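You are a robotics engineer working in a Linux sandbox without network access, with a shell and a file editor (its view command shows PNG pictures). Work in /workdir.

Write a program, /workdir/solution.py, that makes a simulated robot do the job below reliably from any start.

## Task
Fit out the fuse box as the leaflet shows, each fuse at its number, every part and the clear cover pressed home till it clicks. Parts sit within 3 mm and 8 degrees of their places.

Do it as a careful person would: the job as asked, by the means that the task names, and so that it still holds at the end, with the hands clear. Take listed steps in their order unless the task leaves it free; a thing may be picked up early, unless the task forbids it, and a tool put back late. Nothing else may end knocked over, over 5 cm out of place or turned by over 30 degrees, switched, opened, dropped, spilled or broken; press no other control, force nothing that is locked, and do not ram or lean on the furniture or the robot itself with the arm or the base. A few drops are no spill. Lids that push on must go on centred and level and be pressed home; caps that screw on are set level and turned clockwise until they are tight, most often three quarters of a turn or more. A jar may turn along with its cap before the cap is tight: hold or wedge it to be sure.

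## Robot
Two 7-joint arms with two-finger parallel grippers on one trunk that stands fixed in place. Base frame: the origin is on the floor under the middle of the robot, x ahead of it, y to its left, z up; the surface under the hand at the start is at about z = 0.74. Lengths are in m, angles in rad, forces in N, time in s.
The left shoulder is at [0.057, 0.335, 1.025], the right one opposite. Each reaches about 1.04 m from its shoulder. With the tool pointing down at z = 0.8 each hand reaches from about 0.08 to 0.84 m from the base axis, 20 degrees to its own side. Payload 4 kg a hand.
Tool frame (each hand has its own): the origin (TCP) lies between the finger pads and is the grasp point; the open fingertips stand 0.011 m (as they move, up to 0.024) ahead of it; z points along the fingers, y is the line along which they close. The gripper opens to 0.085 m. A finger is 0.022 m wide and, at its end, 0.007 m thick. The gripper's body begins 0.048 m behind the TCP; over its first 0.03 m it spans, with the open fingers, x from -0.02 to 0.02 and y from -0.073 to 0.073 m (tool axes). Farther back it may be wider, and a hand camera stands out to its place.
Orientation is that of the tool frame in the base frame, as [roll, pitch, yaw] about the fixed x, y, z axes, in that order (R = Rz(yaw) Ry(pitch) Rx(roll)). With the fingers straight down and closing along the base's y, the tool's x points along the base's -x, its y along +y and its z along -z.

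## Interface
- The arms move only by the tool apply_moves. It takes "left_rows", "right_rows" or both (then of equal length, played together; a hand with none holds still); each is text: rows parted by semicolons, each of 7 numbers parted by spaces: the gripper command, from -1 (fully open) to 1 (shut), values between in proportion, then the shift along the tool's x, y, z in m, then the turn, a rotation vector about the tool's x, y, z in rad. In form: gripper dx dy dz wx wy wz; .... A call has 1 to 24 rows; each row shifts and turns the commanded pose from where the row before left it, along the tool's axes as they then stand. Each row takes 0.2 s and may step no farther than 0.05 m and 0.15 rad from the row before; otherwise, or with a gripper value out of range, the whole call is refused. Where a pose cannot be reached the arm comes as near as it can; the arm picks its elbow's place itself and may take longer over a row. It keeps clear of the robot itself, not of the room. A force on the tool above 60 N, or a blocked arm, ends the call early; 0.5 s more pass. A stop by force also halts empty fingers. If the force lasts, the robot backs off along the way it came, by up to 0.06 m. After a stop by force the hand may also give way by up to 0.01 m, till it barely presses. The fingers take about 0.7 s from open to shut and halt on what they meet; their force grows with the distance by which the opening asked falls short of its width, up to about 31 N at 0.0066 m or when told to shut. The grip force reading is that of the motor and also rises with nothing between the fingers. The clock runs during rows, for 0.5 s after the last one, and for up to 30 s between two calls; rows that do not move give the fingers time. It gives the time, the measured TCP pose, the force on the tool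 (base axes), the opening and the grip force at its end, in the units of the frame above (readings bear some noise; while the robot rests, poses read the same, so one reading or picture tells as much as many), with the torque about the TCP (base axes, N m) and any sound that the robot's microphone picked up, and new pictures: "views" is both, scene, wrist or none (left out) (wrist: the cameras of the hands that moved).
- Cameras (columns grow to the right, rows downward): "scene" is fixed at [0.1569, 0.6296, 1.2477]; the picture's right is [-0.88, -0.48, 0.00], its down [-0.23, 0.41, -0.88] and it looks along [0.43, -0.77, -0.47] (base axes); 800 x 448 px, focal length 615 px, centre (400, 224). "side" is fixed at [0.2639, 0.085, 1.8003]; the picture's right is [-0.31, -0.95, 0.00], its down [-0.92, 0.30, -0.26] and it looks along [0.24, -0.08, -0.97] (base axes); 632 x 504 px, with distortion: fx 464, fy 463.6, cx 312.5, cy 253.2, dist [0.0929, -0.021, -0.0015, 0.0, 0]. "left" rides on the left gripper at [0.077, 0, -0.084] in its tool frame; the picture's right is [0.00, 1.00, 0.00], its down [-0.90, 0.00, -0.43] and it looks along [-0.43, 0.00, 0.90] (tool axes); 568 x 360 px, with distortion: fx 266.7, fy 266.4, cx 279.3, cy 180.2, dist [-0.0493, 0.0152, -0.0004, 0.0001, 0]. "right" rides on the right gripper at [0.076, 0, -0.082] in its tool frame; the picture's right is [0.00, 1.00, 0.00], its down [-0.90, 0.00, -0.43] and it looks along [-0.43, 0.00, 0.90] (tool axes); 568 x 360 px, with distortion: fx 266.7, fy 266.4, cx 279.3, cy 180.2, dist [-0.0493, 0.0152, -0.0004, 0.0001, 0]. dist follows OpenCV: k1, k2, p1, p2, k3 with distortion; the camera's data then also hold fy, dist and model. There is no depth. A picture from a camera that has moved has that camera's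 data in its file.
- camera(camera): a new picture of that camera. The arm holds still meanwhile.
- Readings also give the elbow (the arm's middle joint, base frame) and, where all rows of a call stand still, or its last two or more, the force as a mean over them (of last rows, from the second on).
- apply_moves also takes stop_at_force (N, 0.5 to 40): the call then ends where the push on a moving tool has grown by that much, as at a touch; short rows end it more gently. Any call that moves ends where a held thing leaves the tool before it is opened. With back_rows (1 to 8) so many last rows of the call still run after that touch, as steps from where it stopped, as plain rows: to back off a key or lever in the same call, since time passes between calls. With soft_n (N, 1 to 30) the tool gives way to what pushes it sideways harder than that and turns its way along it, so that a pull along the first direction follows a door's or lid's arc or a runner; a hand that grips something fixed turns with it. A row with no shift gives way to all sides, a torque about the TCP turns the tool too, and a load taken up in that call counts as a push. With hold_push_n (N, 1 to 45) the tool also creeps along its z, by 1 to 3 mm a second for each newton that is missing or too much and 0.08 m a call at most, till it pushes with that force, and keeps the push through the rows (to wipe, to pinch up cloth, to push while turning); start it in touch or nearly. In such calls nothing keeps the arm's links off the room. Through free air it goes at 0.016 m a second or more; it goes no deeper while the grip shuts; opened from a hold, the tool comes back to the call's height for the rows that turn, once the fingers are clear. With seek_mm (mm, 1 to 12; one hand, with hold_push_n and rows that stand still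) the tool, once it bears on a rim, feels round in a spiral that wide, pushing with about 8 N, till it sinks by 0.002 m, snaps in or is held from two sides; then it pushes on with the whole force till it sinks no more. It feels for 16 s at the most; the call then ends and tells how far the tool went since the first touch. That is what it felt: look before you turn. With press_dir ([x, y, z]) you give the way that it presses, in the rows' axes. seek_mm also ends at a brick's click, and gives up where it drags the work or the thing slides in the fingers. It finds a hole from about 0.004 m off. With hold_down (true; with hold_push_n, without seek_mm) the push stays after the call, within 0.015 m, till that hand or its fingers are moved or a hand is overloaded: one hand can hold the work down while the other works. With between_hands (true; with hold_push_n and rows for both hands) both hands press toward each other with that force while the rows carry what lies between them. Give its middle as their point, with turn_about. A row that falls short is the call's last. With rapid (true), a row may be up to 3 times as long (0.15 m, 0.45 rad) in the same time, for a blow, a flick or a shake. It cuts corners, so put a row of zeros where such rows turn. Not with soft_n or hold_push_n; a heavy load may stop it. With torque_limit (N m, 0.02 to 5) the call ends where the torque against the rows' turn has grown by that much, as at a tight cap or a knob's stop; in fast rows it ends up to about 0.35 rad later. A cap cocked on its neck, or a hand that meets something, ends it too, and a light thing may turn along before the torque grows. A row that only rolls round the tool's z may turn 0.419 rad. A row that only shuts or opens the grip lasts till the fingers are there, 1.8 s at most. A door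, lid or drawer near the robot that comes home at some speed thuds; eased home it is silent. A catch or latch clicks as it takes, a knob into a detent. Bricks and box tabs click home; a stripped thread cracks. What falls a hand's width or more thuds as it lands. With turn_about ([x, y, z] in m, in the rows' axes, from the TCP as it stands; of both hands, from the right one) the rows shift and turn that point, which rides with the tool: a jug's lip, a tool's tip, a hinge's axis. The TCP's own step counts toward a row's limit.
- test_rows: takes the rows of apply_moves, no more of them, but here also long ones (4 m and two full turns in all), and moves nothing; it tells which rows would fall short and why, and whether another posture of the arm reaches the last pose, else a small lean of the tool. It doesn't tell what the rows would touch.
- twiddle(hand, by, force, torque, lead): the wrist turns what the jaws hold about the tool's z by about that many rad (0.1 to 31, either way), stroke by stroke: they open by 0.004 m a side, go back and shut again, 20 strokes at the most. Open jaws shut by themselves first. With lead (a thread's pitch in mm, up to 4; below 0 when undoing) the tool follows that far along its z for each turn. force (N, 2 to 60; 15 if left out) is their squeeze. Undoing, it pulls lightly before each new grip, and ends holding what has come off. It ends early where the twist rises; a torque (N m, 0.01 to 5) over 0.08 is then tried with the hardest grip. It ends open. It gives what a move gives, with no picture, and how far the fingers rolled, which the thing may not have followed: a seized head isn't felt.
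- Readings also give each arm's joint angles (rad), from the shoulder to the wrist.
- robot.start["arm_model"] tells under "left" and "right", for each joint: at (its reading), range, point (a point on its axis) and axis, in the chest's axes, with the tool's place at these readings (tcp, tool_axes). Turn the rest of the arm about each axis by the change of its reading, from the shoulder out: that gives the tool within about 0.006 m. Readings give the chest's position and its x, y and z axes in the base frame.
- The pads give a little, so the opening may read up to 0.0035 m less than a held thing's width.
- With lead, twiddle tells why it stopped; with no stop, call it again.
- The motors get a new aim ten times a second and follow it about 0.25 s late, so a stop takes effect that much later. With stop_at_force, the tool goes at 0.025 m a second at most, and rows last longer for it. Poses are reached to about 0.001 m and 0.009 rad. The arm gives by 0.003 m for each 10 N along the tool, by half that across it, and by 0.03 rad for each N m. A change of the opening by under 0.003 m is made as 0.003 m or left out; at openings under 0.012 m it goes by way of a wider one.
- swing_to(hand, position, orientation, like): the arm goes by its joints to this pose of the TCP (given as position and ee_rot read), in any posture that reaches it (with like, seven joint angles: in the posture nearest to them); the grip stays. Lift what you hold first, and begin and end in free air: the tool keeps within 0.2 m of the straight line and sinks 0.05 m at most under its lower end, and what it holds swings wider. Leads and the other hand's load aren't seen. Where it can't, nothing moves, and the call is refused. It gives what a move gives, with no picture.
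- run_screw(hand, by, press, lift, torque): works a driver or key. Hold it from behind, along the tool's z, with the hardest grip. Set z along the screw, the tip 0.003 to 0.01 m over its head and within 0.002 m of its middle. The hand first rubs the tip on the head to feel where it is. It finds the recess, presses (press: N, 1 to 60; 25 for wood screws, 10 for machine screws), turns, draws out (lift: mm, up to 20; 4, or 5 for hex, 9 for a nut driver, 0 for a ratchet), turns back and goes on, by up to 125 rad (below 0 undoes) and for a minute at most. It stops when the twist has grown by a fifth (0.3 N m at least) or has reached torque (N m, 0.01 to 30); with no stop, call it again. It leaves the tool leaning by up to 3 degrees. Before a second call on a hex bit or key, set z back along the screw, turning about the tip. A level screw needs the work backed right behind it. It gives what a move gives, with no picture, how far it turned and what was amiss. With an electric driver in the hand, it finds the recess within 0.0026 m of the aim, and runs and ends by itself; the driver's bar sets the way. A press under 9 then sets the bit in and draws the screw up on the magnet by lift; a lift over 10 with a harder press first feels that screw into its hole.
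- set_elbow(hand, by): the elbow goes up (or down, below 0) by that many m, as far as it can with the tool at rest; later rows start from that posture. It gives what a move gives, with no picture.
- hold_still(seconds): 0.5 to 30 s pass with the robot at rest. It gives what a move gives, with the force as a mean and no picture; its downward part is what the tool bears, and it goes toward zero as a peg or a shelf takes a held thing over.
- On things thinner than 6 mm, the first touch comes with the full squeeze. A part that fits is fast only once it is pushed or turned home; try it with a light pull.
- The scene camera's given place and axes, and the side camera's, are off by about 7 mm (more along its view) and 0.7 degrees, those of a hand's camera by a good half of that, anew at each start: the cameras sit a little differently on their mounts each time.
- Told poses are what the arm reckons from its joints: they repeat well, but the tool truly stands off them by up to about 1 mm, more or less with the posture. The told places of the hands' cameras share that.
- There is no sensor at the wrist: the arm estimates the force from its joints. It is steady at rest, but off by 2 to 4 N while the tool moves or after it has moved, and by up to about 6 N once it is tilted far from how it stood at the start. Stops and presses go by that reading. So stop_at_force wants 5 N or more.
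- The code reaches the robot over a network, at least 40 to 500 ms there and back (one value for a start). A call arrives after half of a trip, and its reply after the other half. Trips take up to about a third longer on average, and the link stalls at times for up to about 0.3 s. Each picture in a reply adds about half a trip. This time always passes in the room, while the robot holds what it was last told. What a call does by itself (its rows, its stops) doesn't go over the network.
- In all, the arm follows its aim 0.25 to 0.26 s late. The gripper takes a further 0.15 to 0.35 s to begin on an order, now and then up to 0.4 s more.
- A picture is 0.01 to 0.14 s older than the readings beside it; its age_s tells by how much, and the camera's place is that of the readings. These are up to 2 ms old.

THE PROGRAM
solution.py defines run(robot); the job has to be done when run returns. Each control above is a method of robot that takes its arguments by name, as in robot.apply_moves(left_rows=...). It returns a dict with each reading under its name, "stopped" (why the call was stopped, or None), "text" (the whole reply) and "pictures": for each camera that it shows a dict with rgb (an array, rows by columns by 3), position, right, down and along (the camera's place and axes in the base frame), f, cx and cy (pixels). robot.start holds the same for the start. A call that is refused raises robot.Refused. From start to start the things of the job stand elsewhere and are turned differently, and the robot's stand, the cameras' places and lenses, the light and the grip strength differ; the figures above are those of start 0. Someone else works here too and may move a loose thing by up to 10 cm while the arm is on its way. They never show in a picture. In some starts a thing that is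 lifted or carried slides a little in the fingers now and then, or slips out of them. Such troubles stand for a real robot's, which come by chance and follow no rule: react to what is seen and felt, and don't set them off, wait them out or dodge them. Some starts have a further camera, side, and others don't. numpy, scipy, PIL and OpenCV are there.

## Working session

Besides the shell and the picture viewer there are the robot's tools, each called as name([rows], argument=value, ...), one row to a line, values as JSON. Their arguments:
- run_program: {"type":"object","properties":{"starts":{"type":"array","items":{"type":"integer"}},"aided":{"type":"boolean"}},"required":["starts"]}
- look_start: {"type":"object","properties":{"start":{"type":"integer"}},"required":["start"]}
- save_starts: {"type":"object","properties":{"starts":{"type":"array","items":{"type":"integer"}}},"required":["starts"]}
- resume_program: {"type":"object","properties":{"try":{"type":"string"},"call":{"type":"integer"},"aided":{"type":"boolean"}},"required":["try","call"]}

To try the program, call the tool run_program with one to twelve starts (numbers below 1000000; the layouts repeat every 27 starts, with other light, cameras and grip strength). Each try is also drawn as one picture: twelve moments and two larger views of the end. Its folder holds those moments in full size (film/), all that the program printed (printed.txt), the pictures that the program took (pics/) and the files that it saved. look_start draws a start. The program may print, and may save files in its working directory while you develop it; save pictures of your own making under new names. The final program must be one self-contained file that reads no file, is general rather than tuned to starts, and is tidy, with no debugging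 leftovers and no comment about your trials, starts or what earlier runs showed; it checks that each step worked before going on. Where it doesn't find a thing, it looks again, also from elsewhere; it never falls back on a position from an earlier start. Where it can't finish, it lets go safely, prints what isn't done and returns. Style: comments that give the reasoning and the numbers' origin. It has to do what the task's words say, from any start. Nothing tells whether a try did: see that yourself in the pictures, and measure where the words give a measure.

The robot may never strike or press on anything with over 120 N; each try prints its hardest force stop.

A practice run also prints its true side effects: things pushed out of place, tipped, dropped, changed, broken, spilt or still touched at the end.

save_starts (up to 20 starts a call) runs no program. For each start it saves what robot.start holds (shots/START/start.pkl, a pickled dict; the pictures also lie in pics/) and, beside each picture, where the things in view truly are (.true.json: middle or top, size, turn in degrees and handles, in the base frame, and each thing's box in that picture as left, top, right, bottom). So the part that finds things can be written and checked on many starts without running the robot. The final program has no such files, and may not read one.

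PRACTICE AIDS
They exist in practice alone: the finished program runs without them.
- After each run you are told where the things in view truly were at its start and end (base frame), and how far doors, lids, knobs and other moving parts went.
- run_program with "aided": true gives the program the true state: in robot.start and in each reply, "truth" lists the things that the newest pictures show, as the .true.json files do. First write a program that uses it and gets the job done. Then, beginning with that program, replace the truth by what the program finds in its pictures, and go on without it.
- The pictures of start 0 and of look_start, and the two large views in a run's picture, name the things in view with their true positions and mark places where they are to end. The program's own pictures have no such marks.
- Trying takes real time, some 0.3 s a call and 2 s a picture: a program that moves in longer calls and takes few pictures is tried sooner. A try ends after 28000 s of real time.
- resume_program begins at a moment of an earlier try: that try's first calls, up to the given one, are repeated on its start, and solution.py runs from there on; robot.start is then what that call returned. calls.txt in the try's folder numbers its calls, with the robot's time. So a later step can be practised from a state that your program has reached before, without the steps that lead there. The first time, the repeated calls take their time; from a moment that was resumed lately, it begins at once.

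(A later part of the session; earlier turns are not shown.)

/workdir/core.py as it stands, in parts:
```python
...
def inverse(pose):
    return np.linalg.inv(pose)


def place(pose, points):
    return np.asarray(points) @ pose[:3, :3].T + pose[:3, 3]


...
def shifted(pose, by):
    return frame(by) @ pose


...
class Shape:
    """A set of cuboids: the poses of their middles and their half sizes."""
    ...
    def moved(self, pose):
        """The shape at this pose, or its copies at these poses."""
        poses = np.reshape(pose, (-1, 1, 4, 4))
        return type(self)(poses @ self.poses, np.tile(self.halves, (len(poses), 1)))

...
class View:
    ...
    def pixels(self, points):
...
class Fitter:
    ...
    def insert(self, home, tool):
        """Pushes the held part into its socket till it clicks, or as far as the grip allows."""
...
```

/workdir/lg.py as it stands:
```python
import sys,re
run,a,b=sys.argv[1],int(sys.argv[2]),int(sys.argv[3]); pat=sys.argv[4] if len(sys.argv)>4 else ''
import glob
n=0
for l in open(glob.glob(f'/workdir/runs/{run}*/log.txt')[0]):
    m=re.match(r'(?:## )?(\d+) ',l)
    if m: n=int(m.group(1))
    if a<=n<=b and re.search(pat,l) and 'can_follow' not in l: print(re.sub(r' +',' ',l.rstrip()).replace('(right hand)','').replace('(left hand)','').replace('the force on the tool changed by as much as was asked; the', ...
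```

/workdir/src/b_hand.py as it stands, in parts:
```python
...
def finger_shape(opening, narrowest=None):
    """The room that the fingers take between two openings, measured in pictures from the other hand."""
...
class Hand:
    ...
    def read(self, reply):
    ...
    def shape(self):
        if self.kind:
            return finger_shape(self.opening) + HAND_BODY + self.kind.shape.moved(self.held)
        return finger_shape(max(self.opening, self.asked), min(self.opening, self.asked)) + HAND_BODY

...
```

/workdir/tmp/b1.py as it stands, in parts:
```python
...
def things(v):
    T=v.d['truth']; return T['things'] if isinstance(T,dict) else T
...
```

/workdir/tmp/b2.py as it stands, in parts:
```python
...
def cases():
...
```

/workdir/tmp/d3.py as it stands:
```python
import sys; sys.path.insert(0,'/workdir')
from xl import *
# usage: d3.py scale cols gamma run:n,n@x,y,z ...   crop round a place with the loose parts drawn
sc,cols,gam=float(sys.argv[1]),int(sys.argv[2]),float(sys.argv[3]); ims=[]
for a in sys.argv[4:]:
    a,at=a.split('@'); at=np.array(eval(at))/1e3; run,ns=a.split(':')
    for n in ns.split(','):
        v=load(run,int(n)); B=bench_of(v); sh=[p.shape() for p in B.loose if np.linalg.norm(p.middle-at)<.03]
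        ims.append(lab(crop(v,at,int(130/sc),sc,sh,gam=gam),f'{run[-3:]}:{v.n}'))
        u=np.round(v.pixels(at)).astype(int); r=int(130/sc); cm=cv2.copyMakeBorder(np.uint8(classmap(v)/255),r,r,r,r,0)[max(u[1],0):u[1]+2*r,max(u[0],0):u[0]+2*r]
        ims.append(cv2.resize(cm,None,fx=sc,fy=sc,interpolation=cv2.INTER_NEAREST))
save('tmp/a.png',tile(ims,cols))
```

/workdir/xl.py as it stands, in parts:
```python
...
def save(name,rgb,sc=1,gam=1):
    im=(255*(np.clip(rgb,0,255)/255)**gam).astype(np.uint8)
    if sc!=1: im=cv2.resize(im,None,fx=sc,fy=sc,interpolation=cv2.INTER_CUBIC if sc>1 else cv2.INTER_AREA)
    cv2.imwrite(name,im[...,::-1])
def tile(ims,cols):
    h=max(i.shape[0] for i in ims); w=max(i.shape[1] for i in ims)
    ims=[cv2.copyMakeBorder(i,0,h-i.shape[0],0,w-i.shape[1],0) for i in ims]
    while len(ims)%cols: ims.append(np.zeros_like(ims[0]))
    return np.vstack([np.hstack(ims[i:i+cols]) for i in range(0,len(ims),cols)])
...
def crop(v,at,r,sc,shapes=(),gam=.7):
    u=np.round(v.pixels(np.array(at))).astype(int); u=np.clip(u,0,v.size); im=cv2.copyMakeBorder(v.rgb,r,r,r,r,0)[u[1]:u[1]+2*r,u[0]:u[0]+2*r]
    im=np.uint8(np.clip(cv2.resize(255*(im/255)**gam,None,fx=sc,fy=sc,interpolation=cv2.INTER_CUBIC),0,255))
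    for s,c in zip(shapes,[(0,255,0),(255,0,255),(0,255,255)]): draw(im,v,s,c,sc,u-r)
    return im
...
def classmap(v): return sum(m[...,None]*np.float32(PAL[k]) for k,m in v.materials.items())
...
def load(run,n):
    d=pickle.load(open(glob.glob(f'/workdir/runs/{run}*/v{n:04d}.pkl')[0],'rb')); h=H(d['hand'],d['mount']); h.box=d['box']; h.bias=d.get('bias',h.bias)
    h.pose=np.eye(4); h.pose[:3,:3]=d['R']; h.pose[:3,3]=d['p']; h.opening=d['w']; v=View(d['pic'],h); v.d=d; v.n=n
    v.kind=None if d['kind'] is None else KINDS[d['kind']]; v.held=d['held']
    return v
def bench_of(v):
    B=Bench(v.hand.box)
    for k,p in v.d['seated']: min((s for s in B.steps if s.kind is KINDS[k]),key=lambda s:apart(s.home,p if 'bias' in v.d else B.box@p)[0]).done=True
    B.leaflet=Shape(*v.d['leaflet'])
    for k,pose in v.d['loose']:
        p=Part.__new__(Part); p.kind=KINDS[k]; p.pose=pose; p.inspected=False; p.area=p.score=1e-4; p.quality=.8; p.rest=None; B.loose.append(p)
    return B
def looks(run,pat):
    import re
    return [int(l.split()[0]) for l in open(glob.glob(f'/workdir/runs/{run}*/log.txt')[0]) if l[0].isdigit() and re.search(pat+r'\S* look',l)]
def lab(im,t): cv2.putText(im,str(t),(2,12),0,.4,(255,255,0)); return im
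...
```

```bash
cd /workdir; python lg.py 035_start102 1469 1560 'grips|chosen|touch_down|take|##|inspected|fetch r' | cut -c1-190; echo; python lg.py 035_start102 1749 1850 'grips|chosen|touch_down|take|##|inspected' | cut -c1-190
```

```text
## 1469 t=2147 cpu=185 real=3407 blue 15 A fuse: dropped on purpose
 inspected blue 15 A fuse -> blue 15 A fuse [597.1 21.9 771.8] free head -28 cant 86 q 0.78 cr 1
 grips left 16 17.0 axis 1 off 35 lean 4 tilt 4 open 21 tiplow 764.1 aside 11 1.0s
 grips right 16 17.0 axis 1 off 35 lean 4 tilt 4 open 21 tiplow 764.1 aside 11 0.8s
 chosen axis 1 off 35 lean 4 tilt 4 open 21 tiplow 764.1 aside 11 at [585.7 22.1 791.4]
1496 2184s persist/fetch/touch_down l 13 6 [584.3 17.7 805.6] w24.5 F [ 0. -1. 3.] in row 7 : TOUCH c
1497 2186s persist/fetch/touch_down l 9 6 [584.5 16.3 805.1] w24.5 F [ 1. -3. 4.] in row 5 : TOUCH c
1498 2188s persist/fetch/touch_down l 9 6 [585. 17.3 805. ] w24.5 F [-1. -1. 4.] in row 6 : TOUCH c
## 1498 t=2188 cpu=190 real=3472 blue 15 A fuse: the fingers met something on the way down
 inspected blue 15 A fuse -> blue 15 A fuse [591.6 10.5 771.1] free head -91 cant 88 q 0.77 cr 1
 grips left 16 4.5 axis 0 off 0 lean 5 tilt -5 open 32 tiplow 764.5 aside -8 0.8s
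 grips right 16 4.5 axis 0 off 0 lean 5 tilt -5 open 32 tiplow 764.5 aside -8 0.8s
 chosen axis 0 off 0 lean 5 tilt -5 open 32 tiplow 764.5 aside -8 at [586.7 11.8 791.8]
1516 2210s persist/fetch/touch_down l 10 6 [587.6 12.5 803.4] w31.7 F [1. 0. 1.] in row 7 : TOUCH c
1517 2212s persist/fetch/touch_down l 7 6 [587.3 12.1 803.3] w31.7 F [1. 1. 2.] in row 4 : TOUCH c
1518 2213s persist/fetch/touch_down l 7 6 [587.3 12.2 803.4] w31.7 F [1. 0. 1.] in row 4 : TOUCH c
## 1518 t=2213 cpu=194 real=3514 blue 15 A fuse: the fingers met something on the way down
 inspected blue 15 A fuse -> blue 15 A fuse [592.2 10.1 771.5] free head -90 cant 88 q 0.77 cr 1
 grips left 16 4.1 axis 0 off 0 lean 7 tilt 7 open 32 tiplow 764.5 aside 8 1.0s
 grips right 16 4.1 axis 0 off 0 lean 7 tilt 7 open 32 tiplow 764.5 aside 8 0.8s
 chosen axis 0 off 0 lean 7 tilt 7 open 32 tiplow 764.5 aside 8 at [583.4 11.8 792.5]
1537 2238s persist/fetch/touch_down l 10 6 [584. 12.4 804.4] w32.0 F [ 1. -0. 1.] in row 6 : TOUCH c
1538 2239s persist/fetch/touch_down l 7 6 [583.7 12.4 804.4] w32.0 F [ 1. -0. 0.] in row 4 : TOUCH c
1539 2240s persist/fetch/touch_down l 7 6 [583.4 13.1 804.3] w32.0 F [1. 1. 3.] in row 3 : TOUCH c
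## 1539 t=2240 cpu=199 real=3558 blue 15 A fuse: the fingers met something on the way down
 inspected blue 15 A fuse -> blue 15 A fuse [591.2 11.4 770.8] free head -88 cant 72 q 0.73 cr 1
 grips left 16 3.3 axis 0 off 0 lean 3 tilt 3 open 32 tiplow 764.0 aside 8 0.8s
 grips right 16 3.3 axis 0 off 0 lean 3 tilt 3 open 32 tiplow 764.0 aside 8 0.7s
## 1555 t=2258 cpu=202 real=3588 blue 15 A fuse: it does not lie as was thought

## 1749 t=2530 cpu=228 real=4038 orange 5 A fuse: dropped on purpose
 inspected orange 5 A fuse -> orange 5 A fuse [546.9 -14.3 773. ] free head -72 cant 1 q 0.74 cr 1
 grips right 10 4.9 axis 2 off 0 lean 1 tilt 1 open 26 tiplow 771.9 aside 0 0.3s
 grips left 10 4.9 axis 2 off 0 lean 1 tilt 1 open 26 tiplow 771.9 aside 0 0.3s
 chosen axis 2 off 0 lean 1 tilt 1 open 26 tiplow 771.9 aside 0 at [550.8 -14.6 796.3]
1779 2570s persist/fetch/touch_down r 11 6 [550.6 -14.9 796.1] w26.5 F [-0. -1. 0.]
1780 2572s persist/fetch/take r 1 [550.8 -14.4 798. ] w14.0 F [-1. -1. 4.]
1781 2574s persist/fetch/take r 1 [550.9 -14.4 798. ] w25.6 F [-0. -1. -0.]
## 1781 t=2574 cpu=232 real=4108 orange 5 A fuse: the fingers did not close on it as planned
 inspected orange 5 A fuse -> orange 5 A fuse [552.2 -13.8 773.1] free head -63 cant 1 q 0.68 cr 1
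 grips right 10 5.1 axis 2 off 0 lean 1 tilt 1 open 26 tiplow 772.0 aside -0 0.2s
 grips left 10 5.1 axis 2 off 0 lean 1 tilt 1 open 26 tiplow 772.0 aside -0 0.2s
 chosen axis 2 off 0 lean 1 tilt 1 open 26 tiplow 772.0 aside -0 at [554.7 -12.6 796.5]
1805 2605s persist/fetch/touch_down r 10 6 [555.9 -12.9 802.2] w26.5 F [-1. -1. 3.] in row 10 : TOUCH
1806 2606s persist/fetch/touch_down r 4 6 [554.8 -12.3 802.1] w26.5 F [ 1. -1. -0.] in row 4 : TOUCH
1807 2608s persist/fetch/touch_down r 4 6 [554.2 -12.2 802.2] w26.5 F [ 0. -1. 1.] in row 3 : TOUCH
## 1807 t=2608 cpu=235 real=4163 orange 5 A fuse: the fingers met something on the way down
 inspected orange 5 A fuse -> orange 5 A fuse [552.4 -13. 772.9] free head -63 cant 0 q 0.71 cr 1
 grips right 12 4.2 axis 2 off 0 lean 0 tilt -0 open 32 tiplow 772.4 aside 4 0.2s
 grips left 12 4.2 axis 2 off 0 lean 0 tilt -0 open 32 tiplow 772.4 aside 4 0.2s
 chosen axis 2 off 0 lean 0 tilt -0 open 32 tiplow 772.4 aside 4 at [557.3 -16.2 795.9]
1834 2644s persist/fetch/touch_down r 10 6 [558.5 -15.7 802.2] w32.0 F [-0. -0. 0.] in row 10 : TOUCH
1835 2645s persist/fetch/touch_down r 5 6 [557.2 -17. 802.2] w32.0 F [ 0. -0. 0.] in row 4 : TOUCH
1836 2646s persist/fetch/touch_down r 5 6 [557.6 -16.8 802.2] w32.0 F [-1. -1. 0.] in row 3 : TOUCH
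## 1836 t=2646 cpu=238 real=4223 orange 5 A fuse: the fingers met something on the way down
```

```bash
cd /workdir; python - <<'E'
import sys; sys.path.insert(0,'/workdir'); sys.path.insert(0,'/workdir/tmp')
from b1 import *
L=looks('035_start102','')
print([a for a in L if 1469<a<1560],[a for a in L if 1749<a<1840])
for a in (1471,1493,1505,1513,1534,1751,1776,1790,1802,1831):
    a=min(L,key=lambda x:abs(x-a)); v=load('035_start102',a)
    print(a,[(t['name'][:9],(place(inverse(v.hand.box),np.array(t['centre']))*1e3).round(),t['tilt'],t['yaw']) for t in things(v) if 'fuse' in t['name'] and np.linalg.norm(place(inverse(v.hand.box),np.array(t['centre'])))<.08])
E
python tmp/d3.py 3 6 .7 035_start102:1493,1502,1513@594,15,772 
```

```text
[1473, 1480, 1485, 1489, 1494, 1502, 1505, 1509, 1514, 1524, 1527, 1531, 1535, 1543, 1546, 1550, 1555, 1558] [1753, 1756, 1762, 1770, 1777, 1786, 1792, 1799, 1803, 1812, 1818, 1826, 1832]
1473 [('green thi', array([-0., 56.,  4.]), 0, 90.0), ('blue fift', array([50., 42.,  3.]), 180, -120.0)]
1494 [('green thi', array([-0., 56.,  4.]), 0, 90.0), ('blue fift', array([50., 42.,  3.]), 180, -120.0)]
1505 [('green thi', array([-0., 56.,  4.]), 0, 90.0), ('blue fift', array([44., 30.,  3.]), 180, 1.0)]
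1514 [('green thi', array([-0., 56.,  4.]), 0, 90.0), ('blue fift', array([44., 30.,  3.]), 180, 1.0)]
1535 [('green thi', array([-0., 56.,  4.]), 0, 90.0), ('blue fift', array([45., 30.,  3.]), 180, 1.0)]
1753 [('green thi', array([-0., 56.,  4.]), 0, 90.0), ('blue fift', array([46., 30.,  3.]), 180, 1.0), ('red ten a', array([-0., 24.,  4.]), 0, -90.0), ('orange fi', array([3., 5., 4.]), 88, -158.0)]
1777 [('green thi', array([-0., 56.,  4.]), 0, 90.0), ('blue fift', array([46., 30.,  3.]), 180, 1.0), ('red ten a', array([-0., 24.,  4.]), 0, -90.0), ('orange fi', array([3., 5., 4.]), 88, -158.0)]
1792 [('green thi', array([-0., 56.,  4.]), 0, 90.0), ('blue fift', array([46., 30.,  3.]), 180, 1.0), ('red ten a', array([-0., 24.,  4.]), 0, -90.0), ('orange fi', array([8., 6., 4.]), 88, -157.0)]
1803 [('green thi', array([-0., 56.,  4.]), 0, 90.0), ('blue fift', array([46., 30.,  3.]), 180, 1.0), ('red ten a', array([-0., 24.,  4.]), 0, -90.0), ('orange fi', array([8., 6., 4.]), 88, -157.0)]
1832 [('green thi', array([-0., 56.,  4.]), 0, 90.0), ('blue fift', array([46., 30.,  3.]), 180, 1.0), ('red ten a', array([-0., 24.,  4.]), 0, -90.0), ('orange fi', array([8., 6., 4.]), 88, -157.0)]Traceback (most recent call last):
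  File "/workdir/tmp/d3.py", line 8, in <module>
    v=load(run,int(n)); B=bench_of(v); sh=[p.shape() for p in B.loose if np.linalg.norm(p.middle-at)<.03]
  File "/workdir/xl.py", line 59, in load
    d=pickle.load(open(glob.glob(f'/workdir/runs/{run}*/v{n:04d}.pkl')[0],'rb')); h=H(d['hand'],d['mount']); h.box=d['box']; h.bias=d.get('bias',h.bias)
                       ~~~~~~~~~~~~~~~~~~~~~~~~~~~~~~~~~~~~~~~~~~~~~~~^^^
IndexError: list index out of range
```

```bash
cd /workdir; python - <<'E'
import sys; sys.path.insert(0,'/workdir'); sys.path.insert(0,'/workdir/tmp')
from b1 import *
ims=[]
for a in (1777,1803,1812,1818,1826,1832):
    v=load('035_start102',a); B=bench_of(v); at=place(B.box,(.008,.006,.003))
    sh=[p.shape() for p in B.loose if np.linalg.norm(p.middle-at)<.03]
    if 'approach' in v.d['where']:
        T=v.tool@inverse(BACK_OFF); sh=[sum(sh,Shape()),Shape(finger_shape(v.hand.opening).poses[:4],finger_shape(v.hand.opening).halves[:4]).moved(shifted(T,Z*.006))]
    ims.append(lab(crop(v,at,60,3,sh),a))
save('tmp/a.png',tile(ims,3))
E
```

```text
(no output)
```

View /workdir/tmp/a.png

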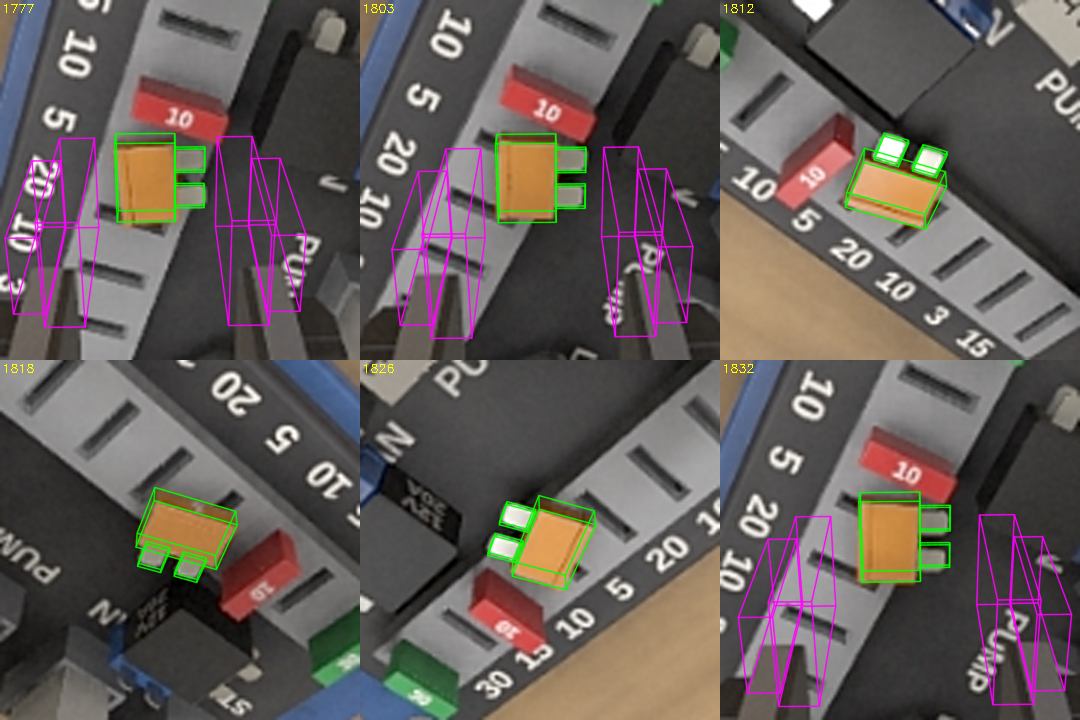

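```bash
cd /workdir; python - <<'E'
import glob,re,pickle,numpy as np
for d in sorted(glob.glob('runs/03[3457]_*')):
    try: L=open(d+'/log.txt').read().split('\n')
    except: continue
    f=sorted(glob.glob(d+'/v*.pkl'))[-1]; box=pickle.load(open(f,'rb'))['box'][:3,3]*1e3
    for i,l in enumerate(L):
        if 'slipped' in l:
            M=[x for x in L[max(0,i-8):i] if re.match(r'\d+ \d+s',x)][-2:]
            P=[np.array(re.search(r'\[([^\]]*)\]',x).group(1).split(),float)-box for x in M]
            nxt=next((x.split(' ',5)[5] for x in L[i+1:] if x.startswith('##')),'')
            print(d[5:8],d[14:],l.split()[1],l.split(' ',5)[5][:12],M[1].split()[2].replace('persist/','')[-22:],M[1].split()[4],P[0].round().astype(int),P[1].round().astype(int),nxt[:40])
E
```

```text
Traceback (most recent call last):
  File "<stdin>", line 5, in <module>
IndexError: list index out of range
```

```bash
cd /workdir; python - <<'E'
import glob,re,pickle,numpy as np
for d in sorted(glob.glob('runs/03[3457]_*')):
    try: L=open(d+'/log.txt').read().split('\n')
    except: continue
    f=sorted(glob.glob(d+'/v*.pkl')); box=pickle.load(open(f[-1],'rb'))['box'][:3,3]*1e3 if f else np.array([570,0,771])
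    for i,l in enumerate(L):
        if 'slipped' in l:
            M=[x for x in L[max(0,i-8):i] if re.match(r'\d+ \d+s',x)][-2:]
            P=[np.array(re.search(r'\[([^\]]*)\]',x).group(1).split(),float)-box for x in M]
            nxt=next((x.split(' ',5)[5] for x in L[i+1:] if x.startswith('##')),'')
            print(d[5:8],d[14:],l.split()[1],l.split(' ',5)[5][:12],M[1].split()[2].replace('persist/','')[-22:],M[1].split()[4],P[0].round().astype(int),P[1].round().astype(int),nxt[:34])
E
```

```text
034 58 134 black relay: lay_down/first_reached 12 [153 -55  37] [-150   59   23] black relay is home
034 58 471 igniter: it  pick/take/draw_up/rise 2 [-150  -71   -1] [-150  -71   35] igniter: the right arm stopped: st
034 58 674 blue 15 A fu insert/first_reached 22 [-150  -80   36] [-113   16   64] blue 15 A fuse is home
034 58 1125 red 10 A fus lay_down/first_reached 22 [-18 266  58] [-69 132  46] red 10 A fuse is home
034 60 904 red 10 A fus fetch/take/draw_up 13 [-10 318  19] [ -5 315  37] red 10 A fuse: it slipped out of t
034 60 924 red 10 A fus fetch/take/draw_up 13 [ -7 317  16] [ -2 316  35] red 10 A fuse: it slipped out of t
034 60 944 red 10 A fus fetch/take/draw_up 13 [ -9 317  20] [-10 317  38] red 10 A fuse: it slipped out of t
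034 60 966 red 10 A fus fetch/take/draw_up 13 [ -8 314  15] [ -4 317  41] red 10 A fuse is home
034 62 565 diode: it sl insert/first_reached 22 [-150  131   36] [-115  -84   64] diode: it slipped out of the finge
034 62 579 diode: it sl lay_down/first_reached 13 [-65  -3  38] [-87  28  35] diode: it does not go in
034 62 687 diode: it sl insert 1 [   0 -112   47] [   0 -113   45] diode: the fingers did not close o
034 62 921 red 10 A fus lay_down/first_reached 24 [176  72  39] [164  76 100] red 10 A fuse: it does not lie as 
034 62 1045 orange 5 A f insert/first_reached 22 [-150  132   35] [-130   61   50] orange 5 A fuse is home
034 62 1303 blue 15 A fu insert 4 [  1 -73  45] [-111  -75   65] blue 15 A fuse is home
034 63 161 white relay: etch/take/draw_up/rise 2 [ -98 -205    4] [ -99 -205   38] white relay: it does not lie as wa
034 63 363 flasher: it  lay_down/first_reached 19 [ 211 -446   39] [ 109 -311   58] flasher is home
034 63 546 diode: it sl lay_down/first_reached 22 [-109 -115   65] [-142  -13   29] diode is home
034 63 866 purple 3 A f lay_down/first_reached 13 [161 166  38] [104 135  62] purple 3 A fuse is home
034 64 107 black relay: lay_down/first_reached 18 [ 175 -177   39] [-149  116   31] black relay is home
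034 64 417 igniter: it  insert/first_reached 22 [-190  106   34] [-149  -25   58] igniter: it does not lie as was th
034 64 770 blue 15 A fu lay_down/first_reached 8 [-84 203  38] [-131  165   33] blue 15 A fuse is home
034 64 885 red 10 A fus insert 3 [ 0  4 62] [-1  6 37] red 10 A fuse is home
034 64 1093 purple 3 A f insert/first_reached 21 [-173  107   36] [-153   56   44] purple 3 A fuse is home
034 68 546 diode: it sl lay_down/first_reached 22 [-110 -115   67] [-120  -91   56] diode: it does not go in
034 68 873 red 10 A fus insert/first_reached 22 [-170   10   35] [-155   10   43] red 10 A fuse is home
034 68 948 orange 5 A f fetch/lay_down 1 [-171   39   27] [-171   38   21] orange 5 A fuse is home
034 77 268 black relay: lay_down/first_reached 22 [-175 -217   39] [-174 -180   35] black relay is home
034 77 532 green 30 A f insert/first_reached 24 [-108   37   63] [-48  37  63] green 30 A fuse is home
034 77 821 yellow 20 A  fetch/take/draw_up 13 [ -4 205  16] [ -5 205  39] yellow 20 A fuse is home
034 77 1066 blue 15 A fu insert/first_reached 22 [-149   41   36] [-115  -61   60] blue 15 A fuse is home
034 80 690 red 10 A fus insert/first_reached 22 [-150 -110   36] [-139  -83   43] red 10 A fuse: it slipped out of t
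034 80 720 red 10 A fus pick/take/draw_up/rise 2 [-151 -108    3] [-152 -109   37] red 10 A fuse is home
034 80 835 yellow 20 A  lay_down/first_reached 24 [-154  112   39] [-152   38   34] yellow 20 A fuse is home
034 80 960 purple 3 A f insert/first_reached 19 [-48 -59  63] [-29 -59  64] purple 3 A fuse is home
035 100 319 white relay: t/first_reached/follow 5 [-130  -50   36] [-125  -38   45] white relay: it does not lie as wa
035 100 866 green 30 A f n/first_reached/follow 7 [144 292  37] [ 24 163  61] DROP green 30 A fuse [ 0.1 56.2 15
035 100 1547 blue 15 A fu t/first_reached/follow 3 [-110  -74   64] [ -2 -76  63] blue 15 A fuse: it does not lie as
035 81 143 black relay: t/first_reached/follow 9 [-148   79   49] [-126   57   62] DROP black relay [-9.2 55.6 39.5]
035 81 1283 blue 15 A fu t/first_reached/follow 6 [-128   44   56] [-109   21   63] blue 15 A fuse is home
035 81 1491 yellow 20 A  t/first_reached/follow 5 [-124    2   59] [-114  -17   62] DROP yellow 20 A fuse [-0.4 -8.3 1
035 81 1565 yellow 20 A  n/first_reached/follow 5 [  1 -18  72] [-151  112   23] yellow 20 A fuse is home
035 84 416 black relay: n/first_reached/follow 10 [ -44 -240   37] [-144  101   60] black relay is home
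035 84 525 flasher: it  pick/take/draw_up/rise 2 [-171  163    2] [-171  162   36] igniter: it does not lie as was th
035 84 1267 blue 15 A fu t/first_reached/follow 6 [-171  -18   36] [-158  -11   41] DROP blue 15 A fuse [-22.4  39.7  
035 86 133 black relay: n/first_reached/follow 9 [ -78 -140   37] [-107 -109   60] black relay: the right arm refused
035 86 363 white relay: n/first_reached/follow 10 [-134 -159   31] [-172   -8   26] white relay: it does not lie as wa
035 86 428 white relay: n/first_reached/follow 11 [-177 -531  230] [-185 -391  172] black relay is home
035 86 1271 green 30 A f t/first_reached/follow 3 [-109   37   62] [ 0 37 64] green 30 A fuse is home
035 86 1703 red 10 A fus t/first_reached/follow 5 [-170  -20   37] [-157  -24   42] red 10 A fuse: the right arm refus
035 92 245 white relay: n/first_reached/follow 8 [-42 -73  60] [-149  -26   56] white relay: it does not lie as wa
035 92 1587 red 10 A fus n/first_reached/follow 10 [-61 252  38] [-96 111  61] red 10 A fuse is home
035 92 2065 purple 3 A f t/first_reached/follow 10 [-179   76   62] [-137   -6   61] Traceback (most recent call last):
035 96 1284 yellow 20 A  fetch/lay_down 1 [-174   91   24] [-173   91    6] yellow 20 A fuse is home
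035 96 1365 red 10 A fus n/first_reached/follow 7 [-234  211   39] [-169   61   24] red 10 A fuse: it slipped out of t
035 96 1409 red 10 A fus t/first_reached/follow 5 [-128  -24   58] [-116  -37   62] red 10 A fuse is home
035 96 1616 cover: it sl n/first_reached/follow 8 [ 56 150  62] [-24 118  62] DROP cover [ 0.3 -0.4 44.7]
037 106 141 black relay: insert/first_reached 16 [-155  158   36] [-134  106   54] black relay is home
037 106 425 igniter: it  lay_down/first_reached 16 [  54 -240   42] [  54 -239   49] igniter: it does not lie as was th
037 106 737 orange 5 A f insert 3 [  0 -11  64] [ -1 -12  37] orange 5 A fuse: it did not click 
037 107 504 white relay: insert 4 [-110    6   73] [69  4 72] white relay: the right arm stopped
```

```bash
cd /workdir; cat > tmp/b3.py <<'E'
import sys; sys.path.insert(0,'/workdir'); sys.path.insert(0,'/workdir/tmp')
from b1 import *
# usage: b3.py scale radius pattern : crops and class maps of the benchmark cases
C=pickle.load(open('/workdir/tmp/cases.pkl','rb')); sc,r=int(sys.argv[1]),int(sys.argv[2]); ims=[]; m=int(sys.argv[4]) if len(sys.argv)>4 else 3
for c in C:
    if re.search(sys.argv[3],f"{c['run'][9:]}:{c['n']} {KINDS[c['kind']].name} {'ON' if c['on'] else 'off'}"):
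        at=np.array(c['t']['centre'])
        for n in (c['sv'][:2]+c['iv']+c['sv'][2:])[:m]:
            v=load(c['run'],n); ims.append(lab(crop(v,at,r,sc,gam=.6),f"{c['run'][9:]}:{n}"))
            u=np.round(v.pixels(at)).astype(int); cm=cv2.copyMakeBorder(np.uint8(classmap(v)/255),r,r,r,r,0)[max(u[1],0):u[1]+2*r,max(u[0],0):u[0]+2*r]
            ims.append(cv2.resize(cm,None,fx=sc,fy=sc,interpolation=cv2.INTER_NEAREST))
save('tmp/a.png',tile(ims,2*m))
E
python tmp/b3.py 3 36 '(94:329|102:851|81:682|96:1670|100:1732)'
```

```text
(no output)
```

View /workdir/tmp/a.png

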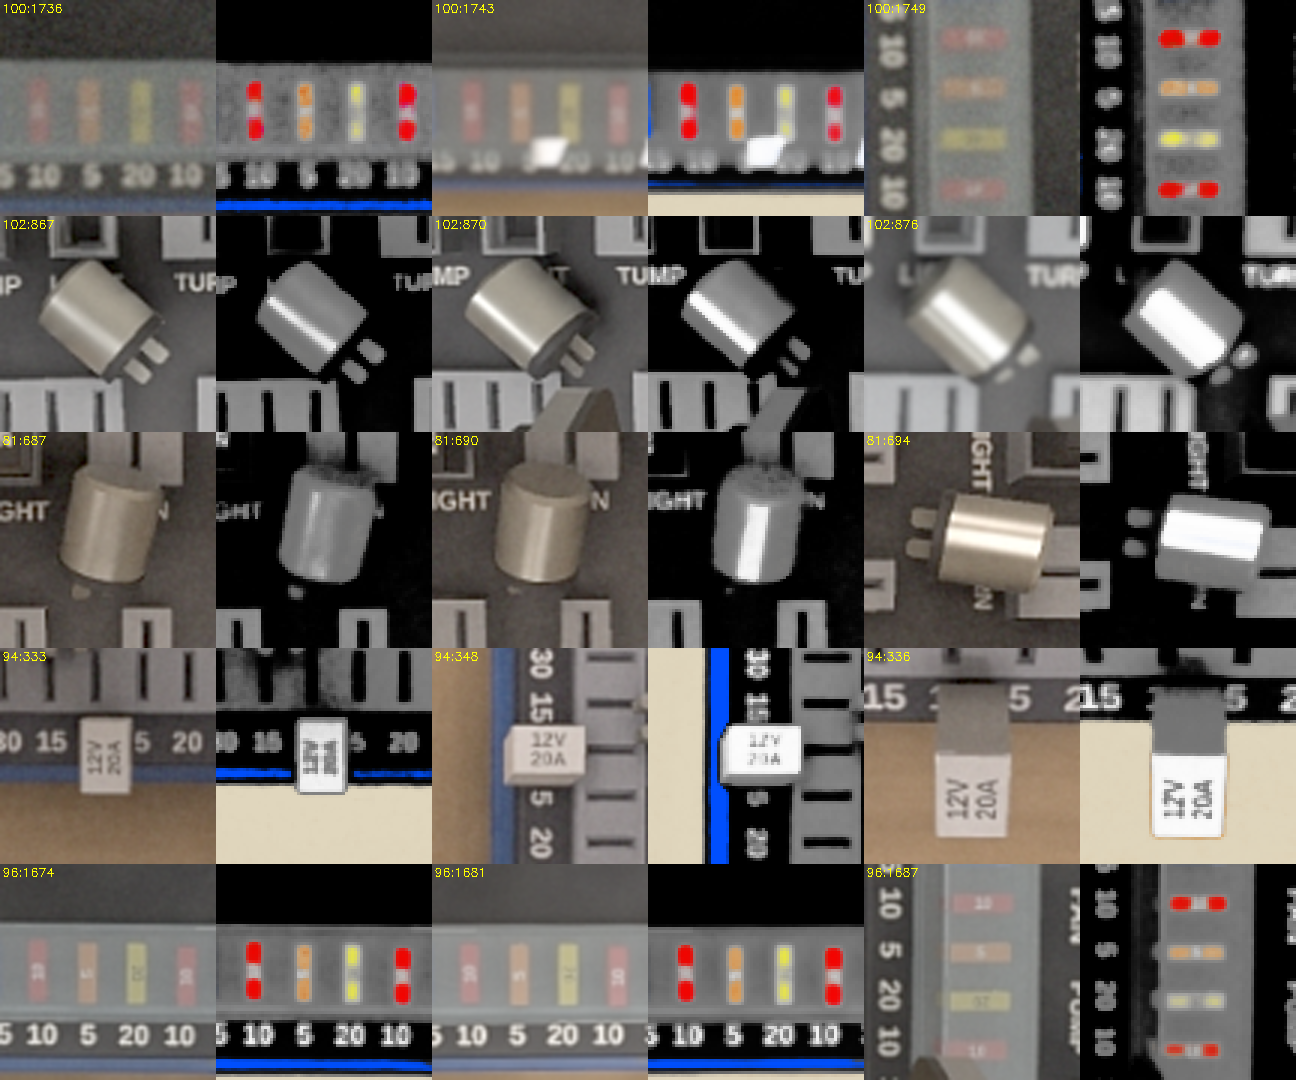

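```bash
cd /workdir; python lg.py 035_start84 525 575 'look|inspected|new|gone|track|chosen|##' | cut -c1-150; python lg.py 035_start92 245 320 'look|inspected|new|gone|track|chosen|##' | cut -c1-150 | head -24; python - <<'E'
import sys; sys.path.insert(0,'/workdir'); sys.path.insert(0,'/workdir/tmp')
from b1 import *
for run,n,name in(('035_start84',543,'flasher'),('035_start92',271,'white relay'),('035_start86',392,'white relay')):
    v=load(run,n); print([(t['centre'],t['tilt'],t['yaw']) for t in things(v) if t['name'].endswith(name)])
E
```

```text
## 525 t=781 cpu=92 real=1365 flasher: it slipped out of the fingers
529 persist/locate/inspect look
534 persist/locate/inspect look
543 persist/locate/inspect look
 inspected flasher -> None
 inspected flasher -> None
547 persist/locate/survey_view look
550 persist/locate/survey_view look
553 persist/locate/survey_view look
556 persist/locate/survey_view look
564 persist/locate/survey_view look
567 persist/locate/survey_view look
574 persist/locate/survey_view look
## 245 t=378 cpu=47 real=651 white relay: it slipped out of the fingers
250 persist/locate/survey_view look
 new white relay [369.8 55.3 750.3] edge head -14 cant 90 q 0.93 cr 0
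253 persist/locate/inspect look
259 persist/locate/inspect look
263 persist/locate/inspect look
 inspected white relay -> white relay [370.1 55. 750.3] edge head -13 cant 90 q 0.78 cr 0
271 persist/fetch/approach look
 track False white relay [361.3 56.3 750.3] edge head -13 cant 90 q 0.78 cr 0 moved [-8.8 1.4 -0. ] 0.6
## 271 t=410 cpu=54 real=707 white relay: it does not lie as was thought
280 persist/locate/inspect look
285 persist/locate/inspect look
289 persist/locate/inspect look
 inspected white relay -> white relay [370. 54.9 750.3] edge head -12 cant 90 q 0.78 cr 0
295 persist/fetch/approach look
 track False white relay [360.3 56.3 750.3] edge head -14 cant 90 q 0.78 cr 0 moved [-9.6 1.4 -0. ] 2.0
## 295 t=448 cpu=59 real=762 white relay: it does not lie as was thought
304 persist/locate/inspect look
309 persist/locate/inspect look
313 persist/locate/inspect look
 inspected white relay -> white relay [370.1 55.1 750.3] edge head -12 cant 90 q 0.78 cr 0
319 persist/fetch/approach look
 track False white relay [364.2 55.9 750.3] edge head -7 cant 90 q 0.78 cr 0 moved [-5.8 0.8 -0. ] 5.8
## 319 t=483 cpu=65 real=818 white relay: it does not lie as was thought
[([0.388, 0.037, 0.761], 180, -89.0)]
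[([0.427, -0.123, 0.747], 90, 68.0), ([0.371, 0.059, 0.751], 90, 167.0)]
[([0.665, 0.052, 0.781], 0, -90.0), ([0.388, 0.068, 0.747], 90, 90.0)]
```

```bash
cd /workdir; python tmp/d3.py 3 6 .7 035_start84:529,534,543@388,37,757 035_start92:253,259,271@370,55,750 035_start86:392@388,68,747 037_start103:164@699,-293,747 035_start84:547@388,37,757;  python lg.py 037_start103 145 210 'inspected|new|gone|track|chosen|##' | cut -c1-150; python lg.py 037_start103 500 530 'look|inspected|new|gone|track|chosen|##' | cut -c1-150
```

```text
 track True white relay [ 694.3 -292. 747.5] flat head -101 cant 0 q 0.90 cr 0 moved [-0.5 -0.6 -0. ] 0.6
 chosen axis 0 off 0 lean 0 tilt -0 open 34 tiplow 741.2 aside 0 at [ 694.3 -292. 764.5]
 new white relay [419.5 107.5 747.5] flat head 165 cant 0 q 0.89 cr 0
 track False white relay [418.3 104.9 747.5] flat head 164 cant 0 q 0.89 cr 0 moved [-1.2 -2.6 -0. ] 0.9
## 164 t=230 cpu=39 real=373 white relay: it does not lie as was thought
 inspected white relay -> white relay [417.8 103.7 747.5] flat head -16 cant 0 q 0.82 cr 0
 track True white relay [417.6 102. 747.5] flat head -15 cant 0 q 0.82 cr 0 moved [-0.2 -1.7 0. ] 1.2
 chosen axis 0 off 0 lean 60 tilt -0 open 34 tiplow 740.4 aside -2 at [412.2 81.9 761.6]
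## 202 t=286 cpu=46 real=453 white relay is home
 track True white relay [ 744. -334.6 747.5] flat head -178 cant 0 q 0.89 cr 0 moved [-0.3 -0.7 0. ] 2.5
 chosen axis 0 off 0 lean 0 tilt 0 open 34 tiplow 741.2 aside 0 at [ 744. -334.6 764.6]
510 fetch/lay_down look
 new igniter [417.5 132.8 752. ] flat head 165 cant 0 q 0.91 cr 0
515 fetch/approach look
 track False igniter [417.4 133.8 752. ] flat head 165 cant 0 q 0.91 cr 0 moved [-0.1 1. 0. ] 0.0
## 515 t=760 cpu=90 real=1138 igniter: it does not lie as was thought
520 locate/inspect look
524 locate/inspect look
529 locate/inspect look
 inspected igniter -> igniter [417.1 134.1 752. ] flat head -16 cant 0 q 0.87 cr 0
```

View /workdir/tmp/a.png

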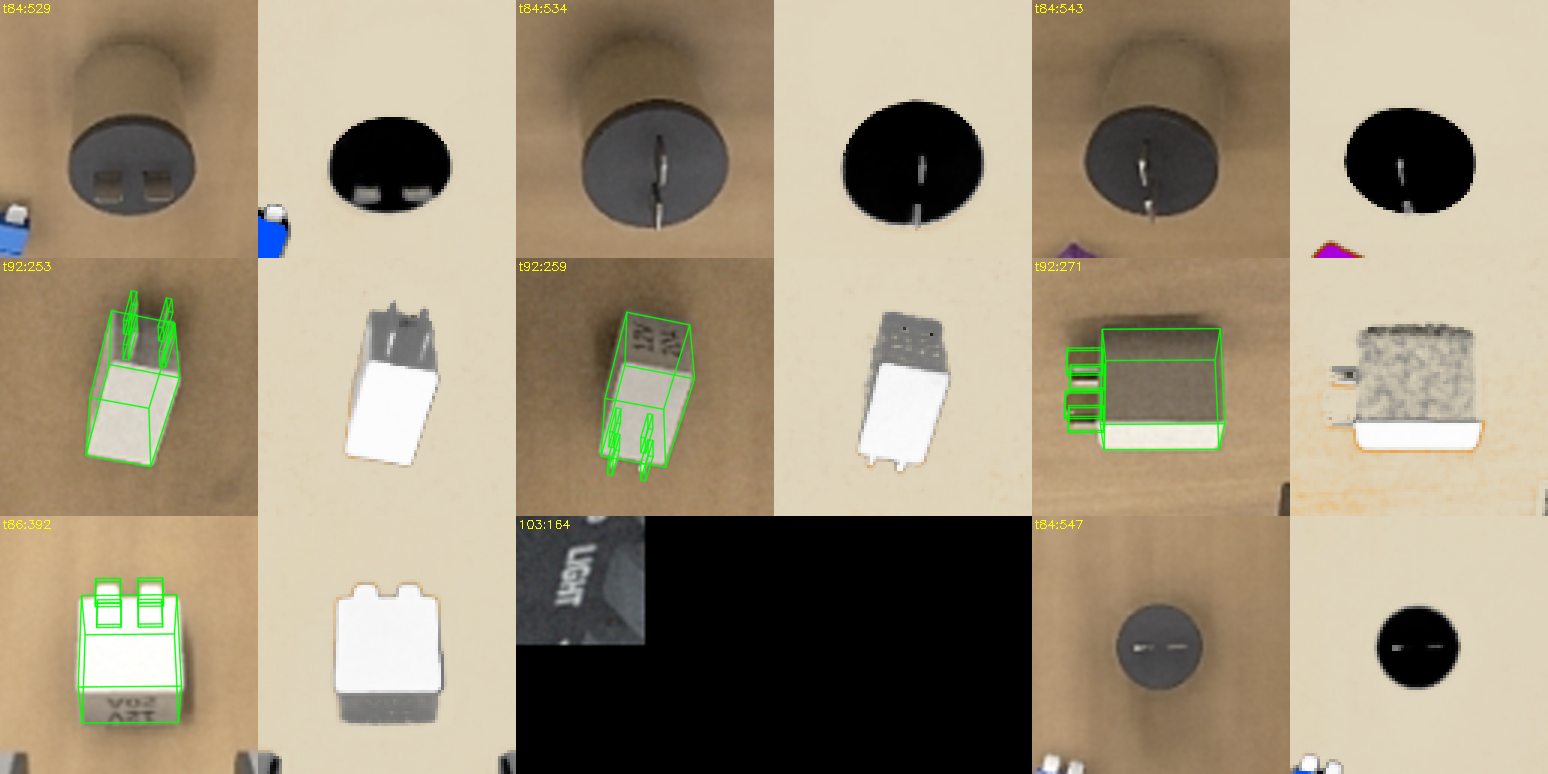

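```bash
cd /workdir; python - <<'E'
import sys; sys.path.insert(0,'/workdir'); sys.path.insert(0,'/workdir/tmp')
from b1 import *
C=pickle.load(open('/workdir/tmp/cases.pkl','rb')); ims=[]
for c in C:
    if (c['run'][9:],c['n']) in (('102',185),('94',187),('96',169),('97',168),('99',166)):
        at=np.array(c['t']['centre']); L=[a for a in looks(c['run'],'') if c['n']-28<a<c['n']]
        for n in (L[-5:]+c['sv']+L)[:6]:
            v=load(c['run'],n); im=crop(v,at,60,2,gam=1).astype(float); im=np.uint8(np.clip(im/np.median(im)*.35,0,1)**.8*255); ims.append(lab(im,f"{c['run'][9:]}:{n}"))
save('tmp/a.png',tile(ims,6))
E
```

```text
(no output)
```

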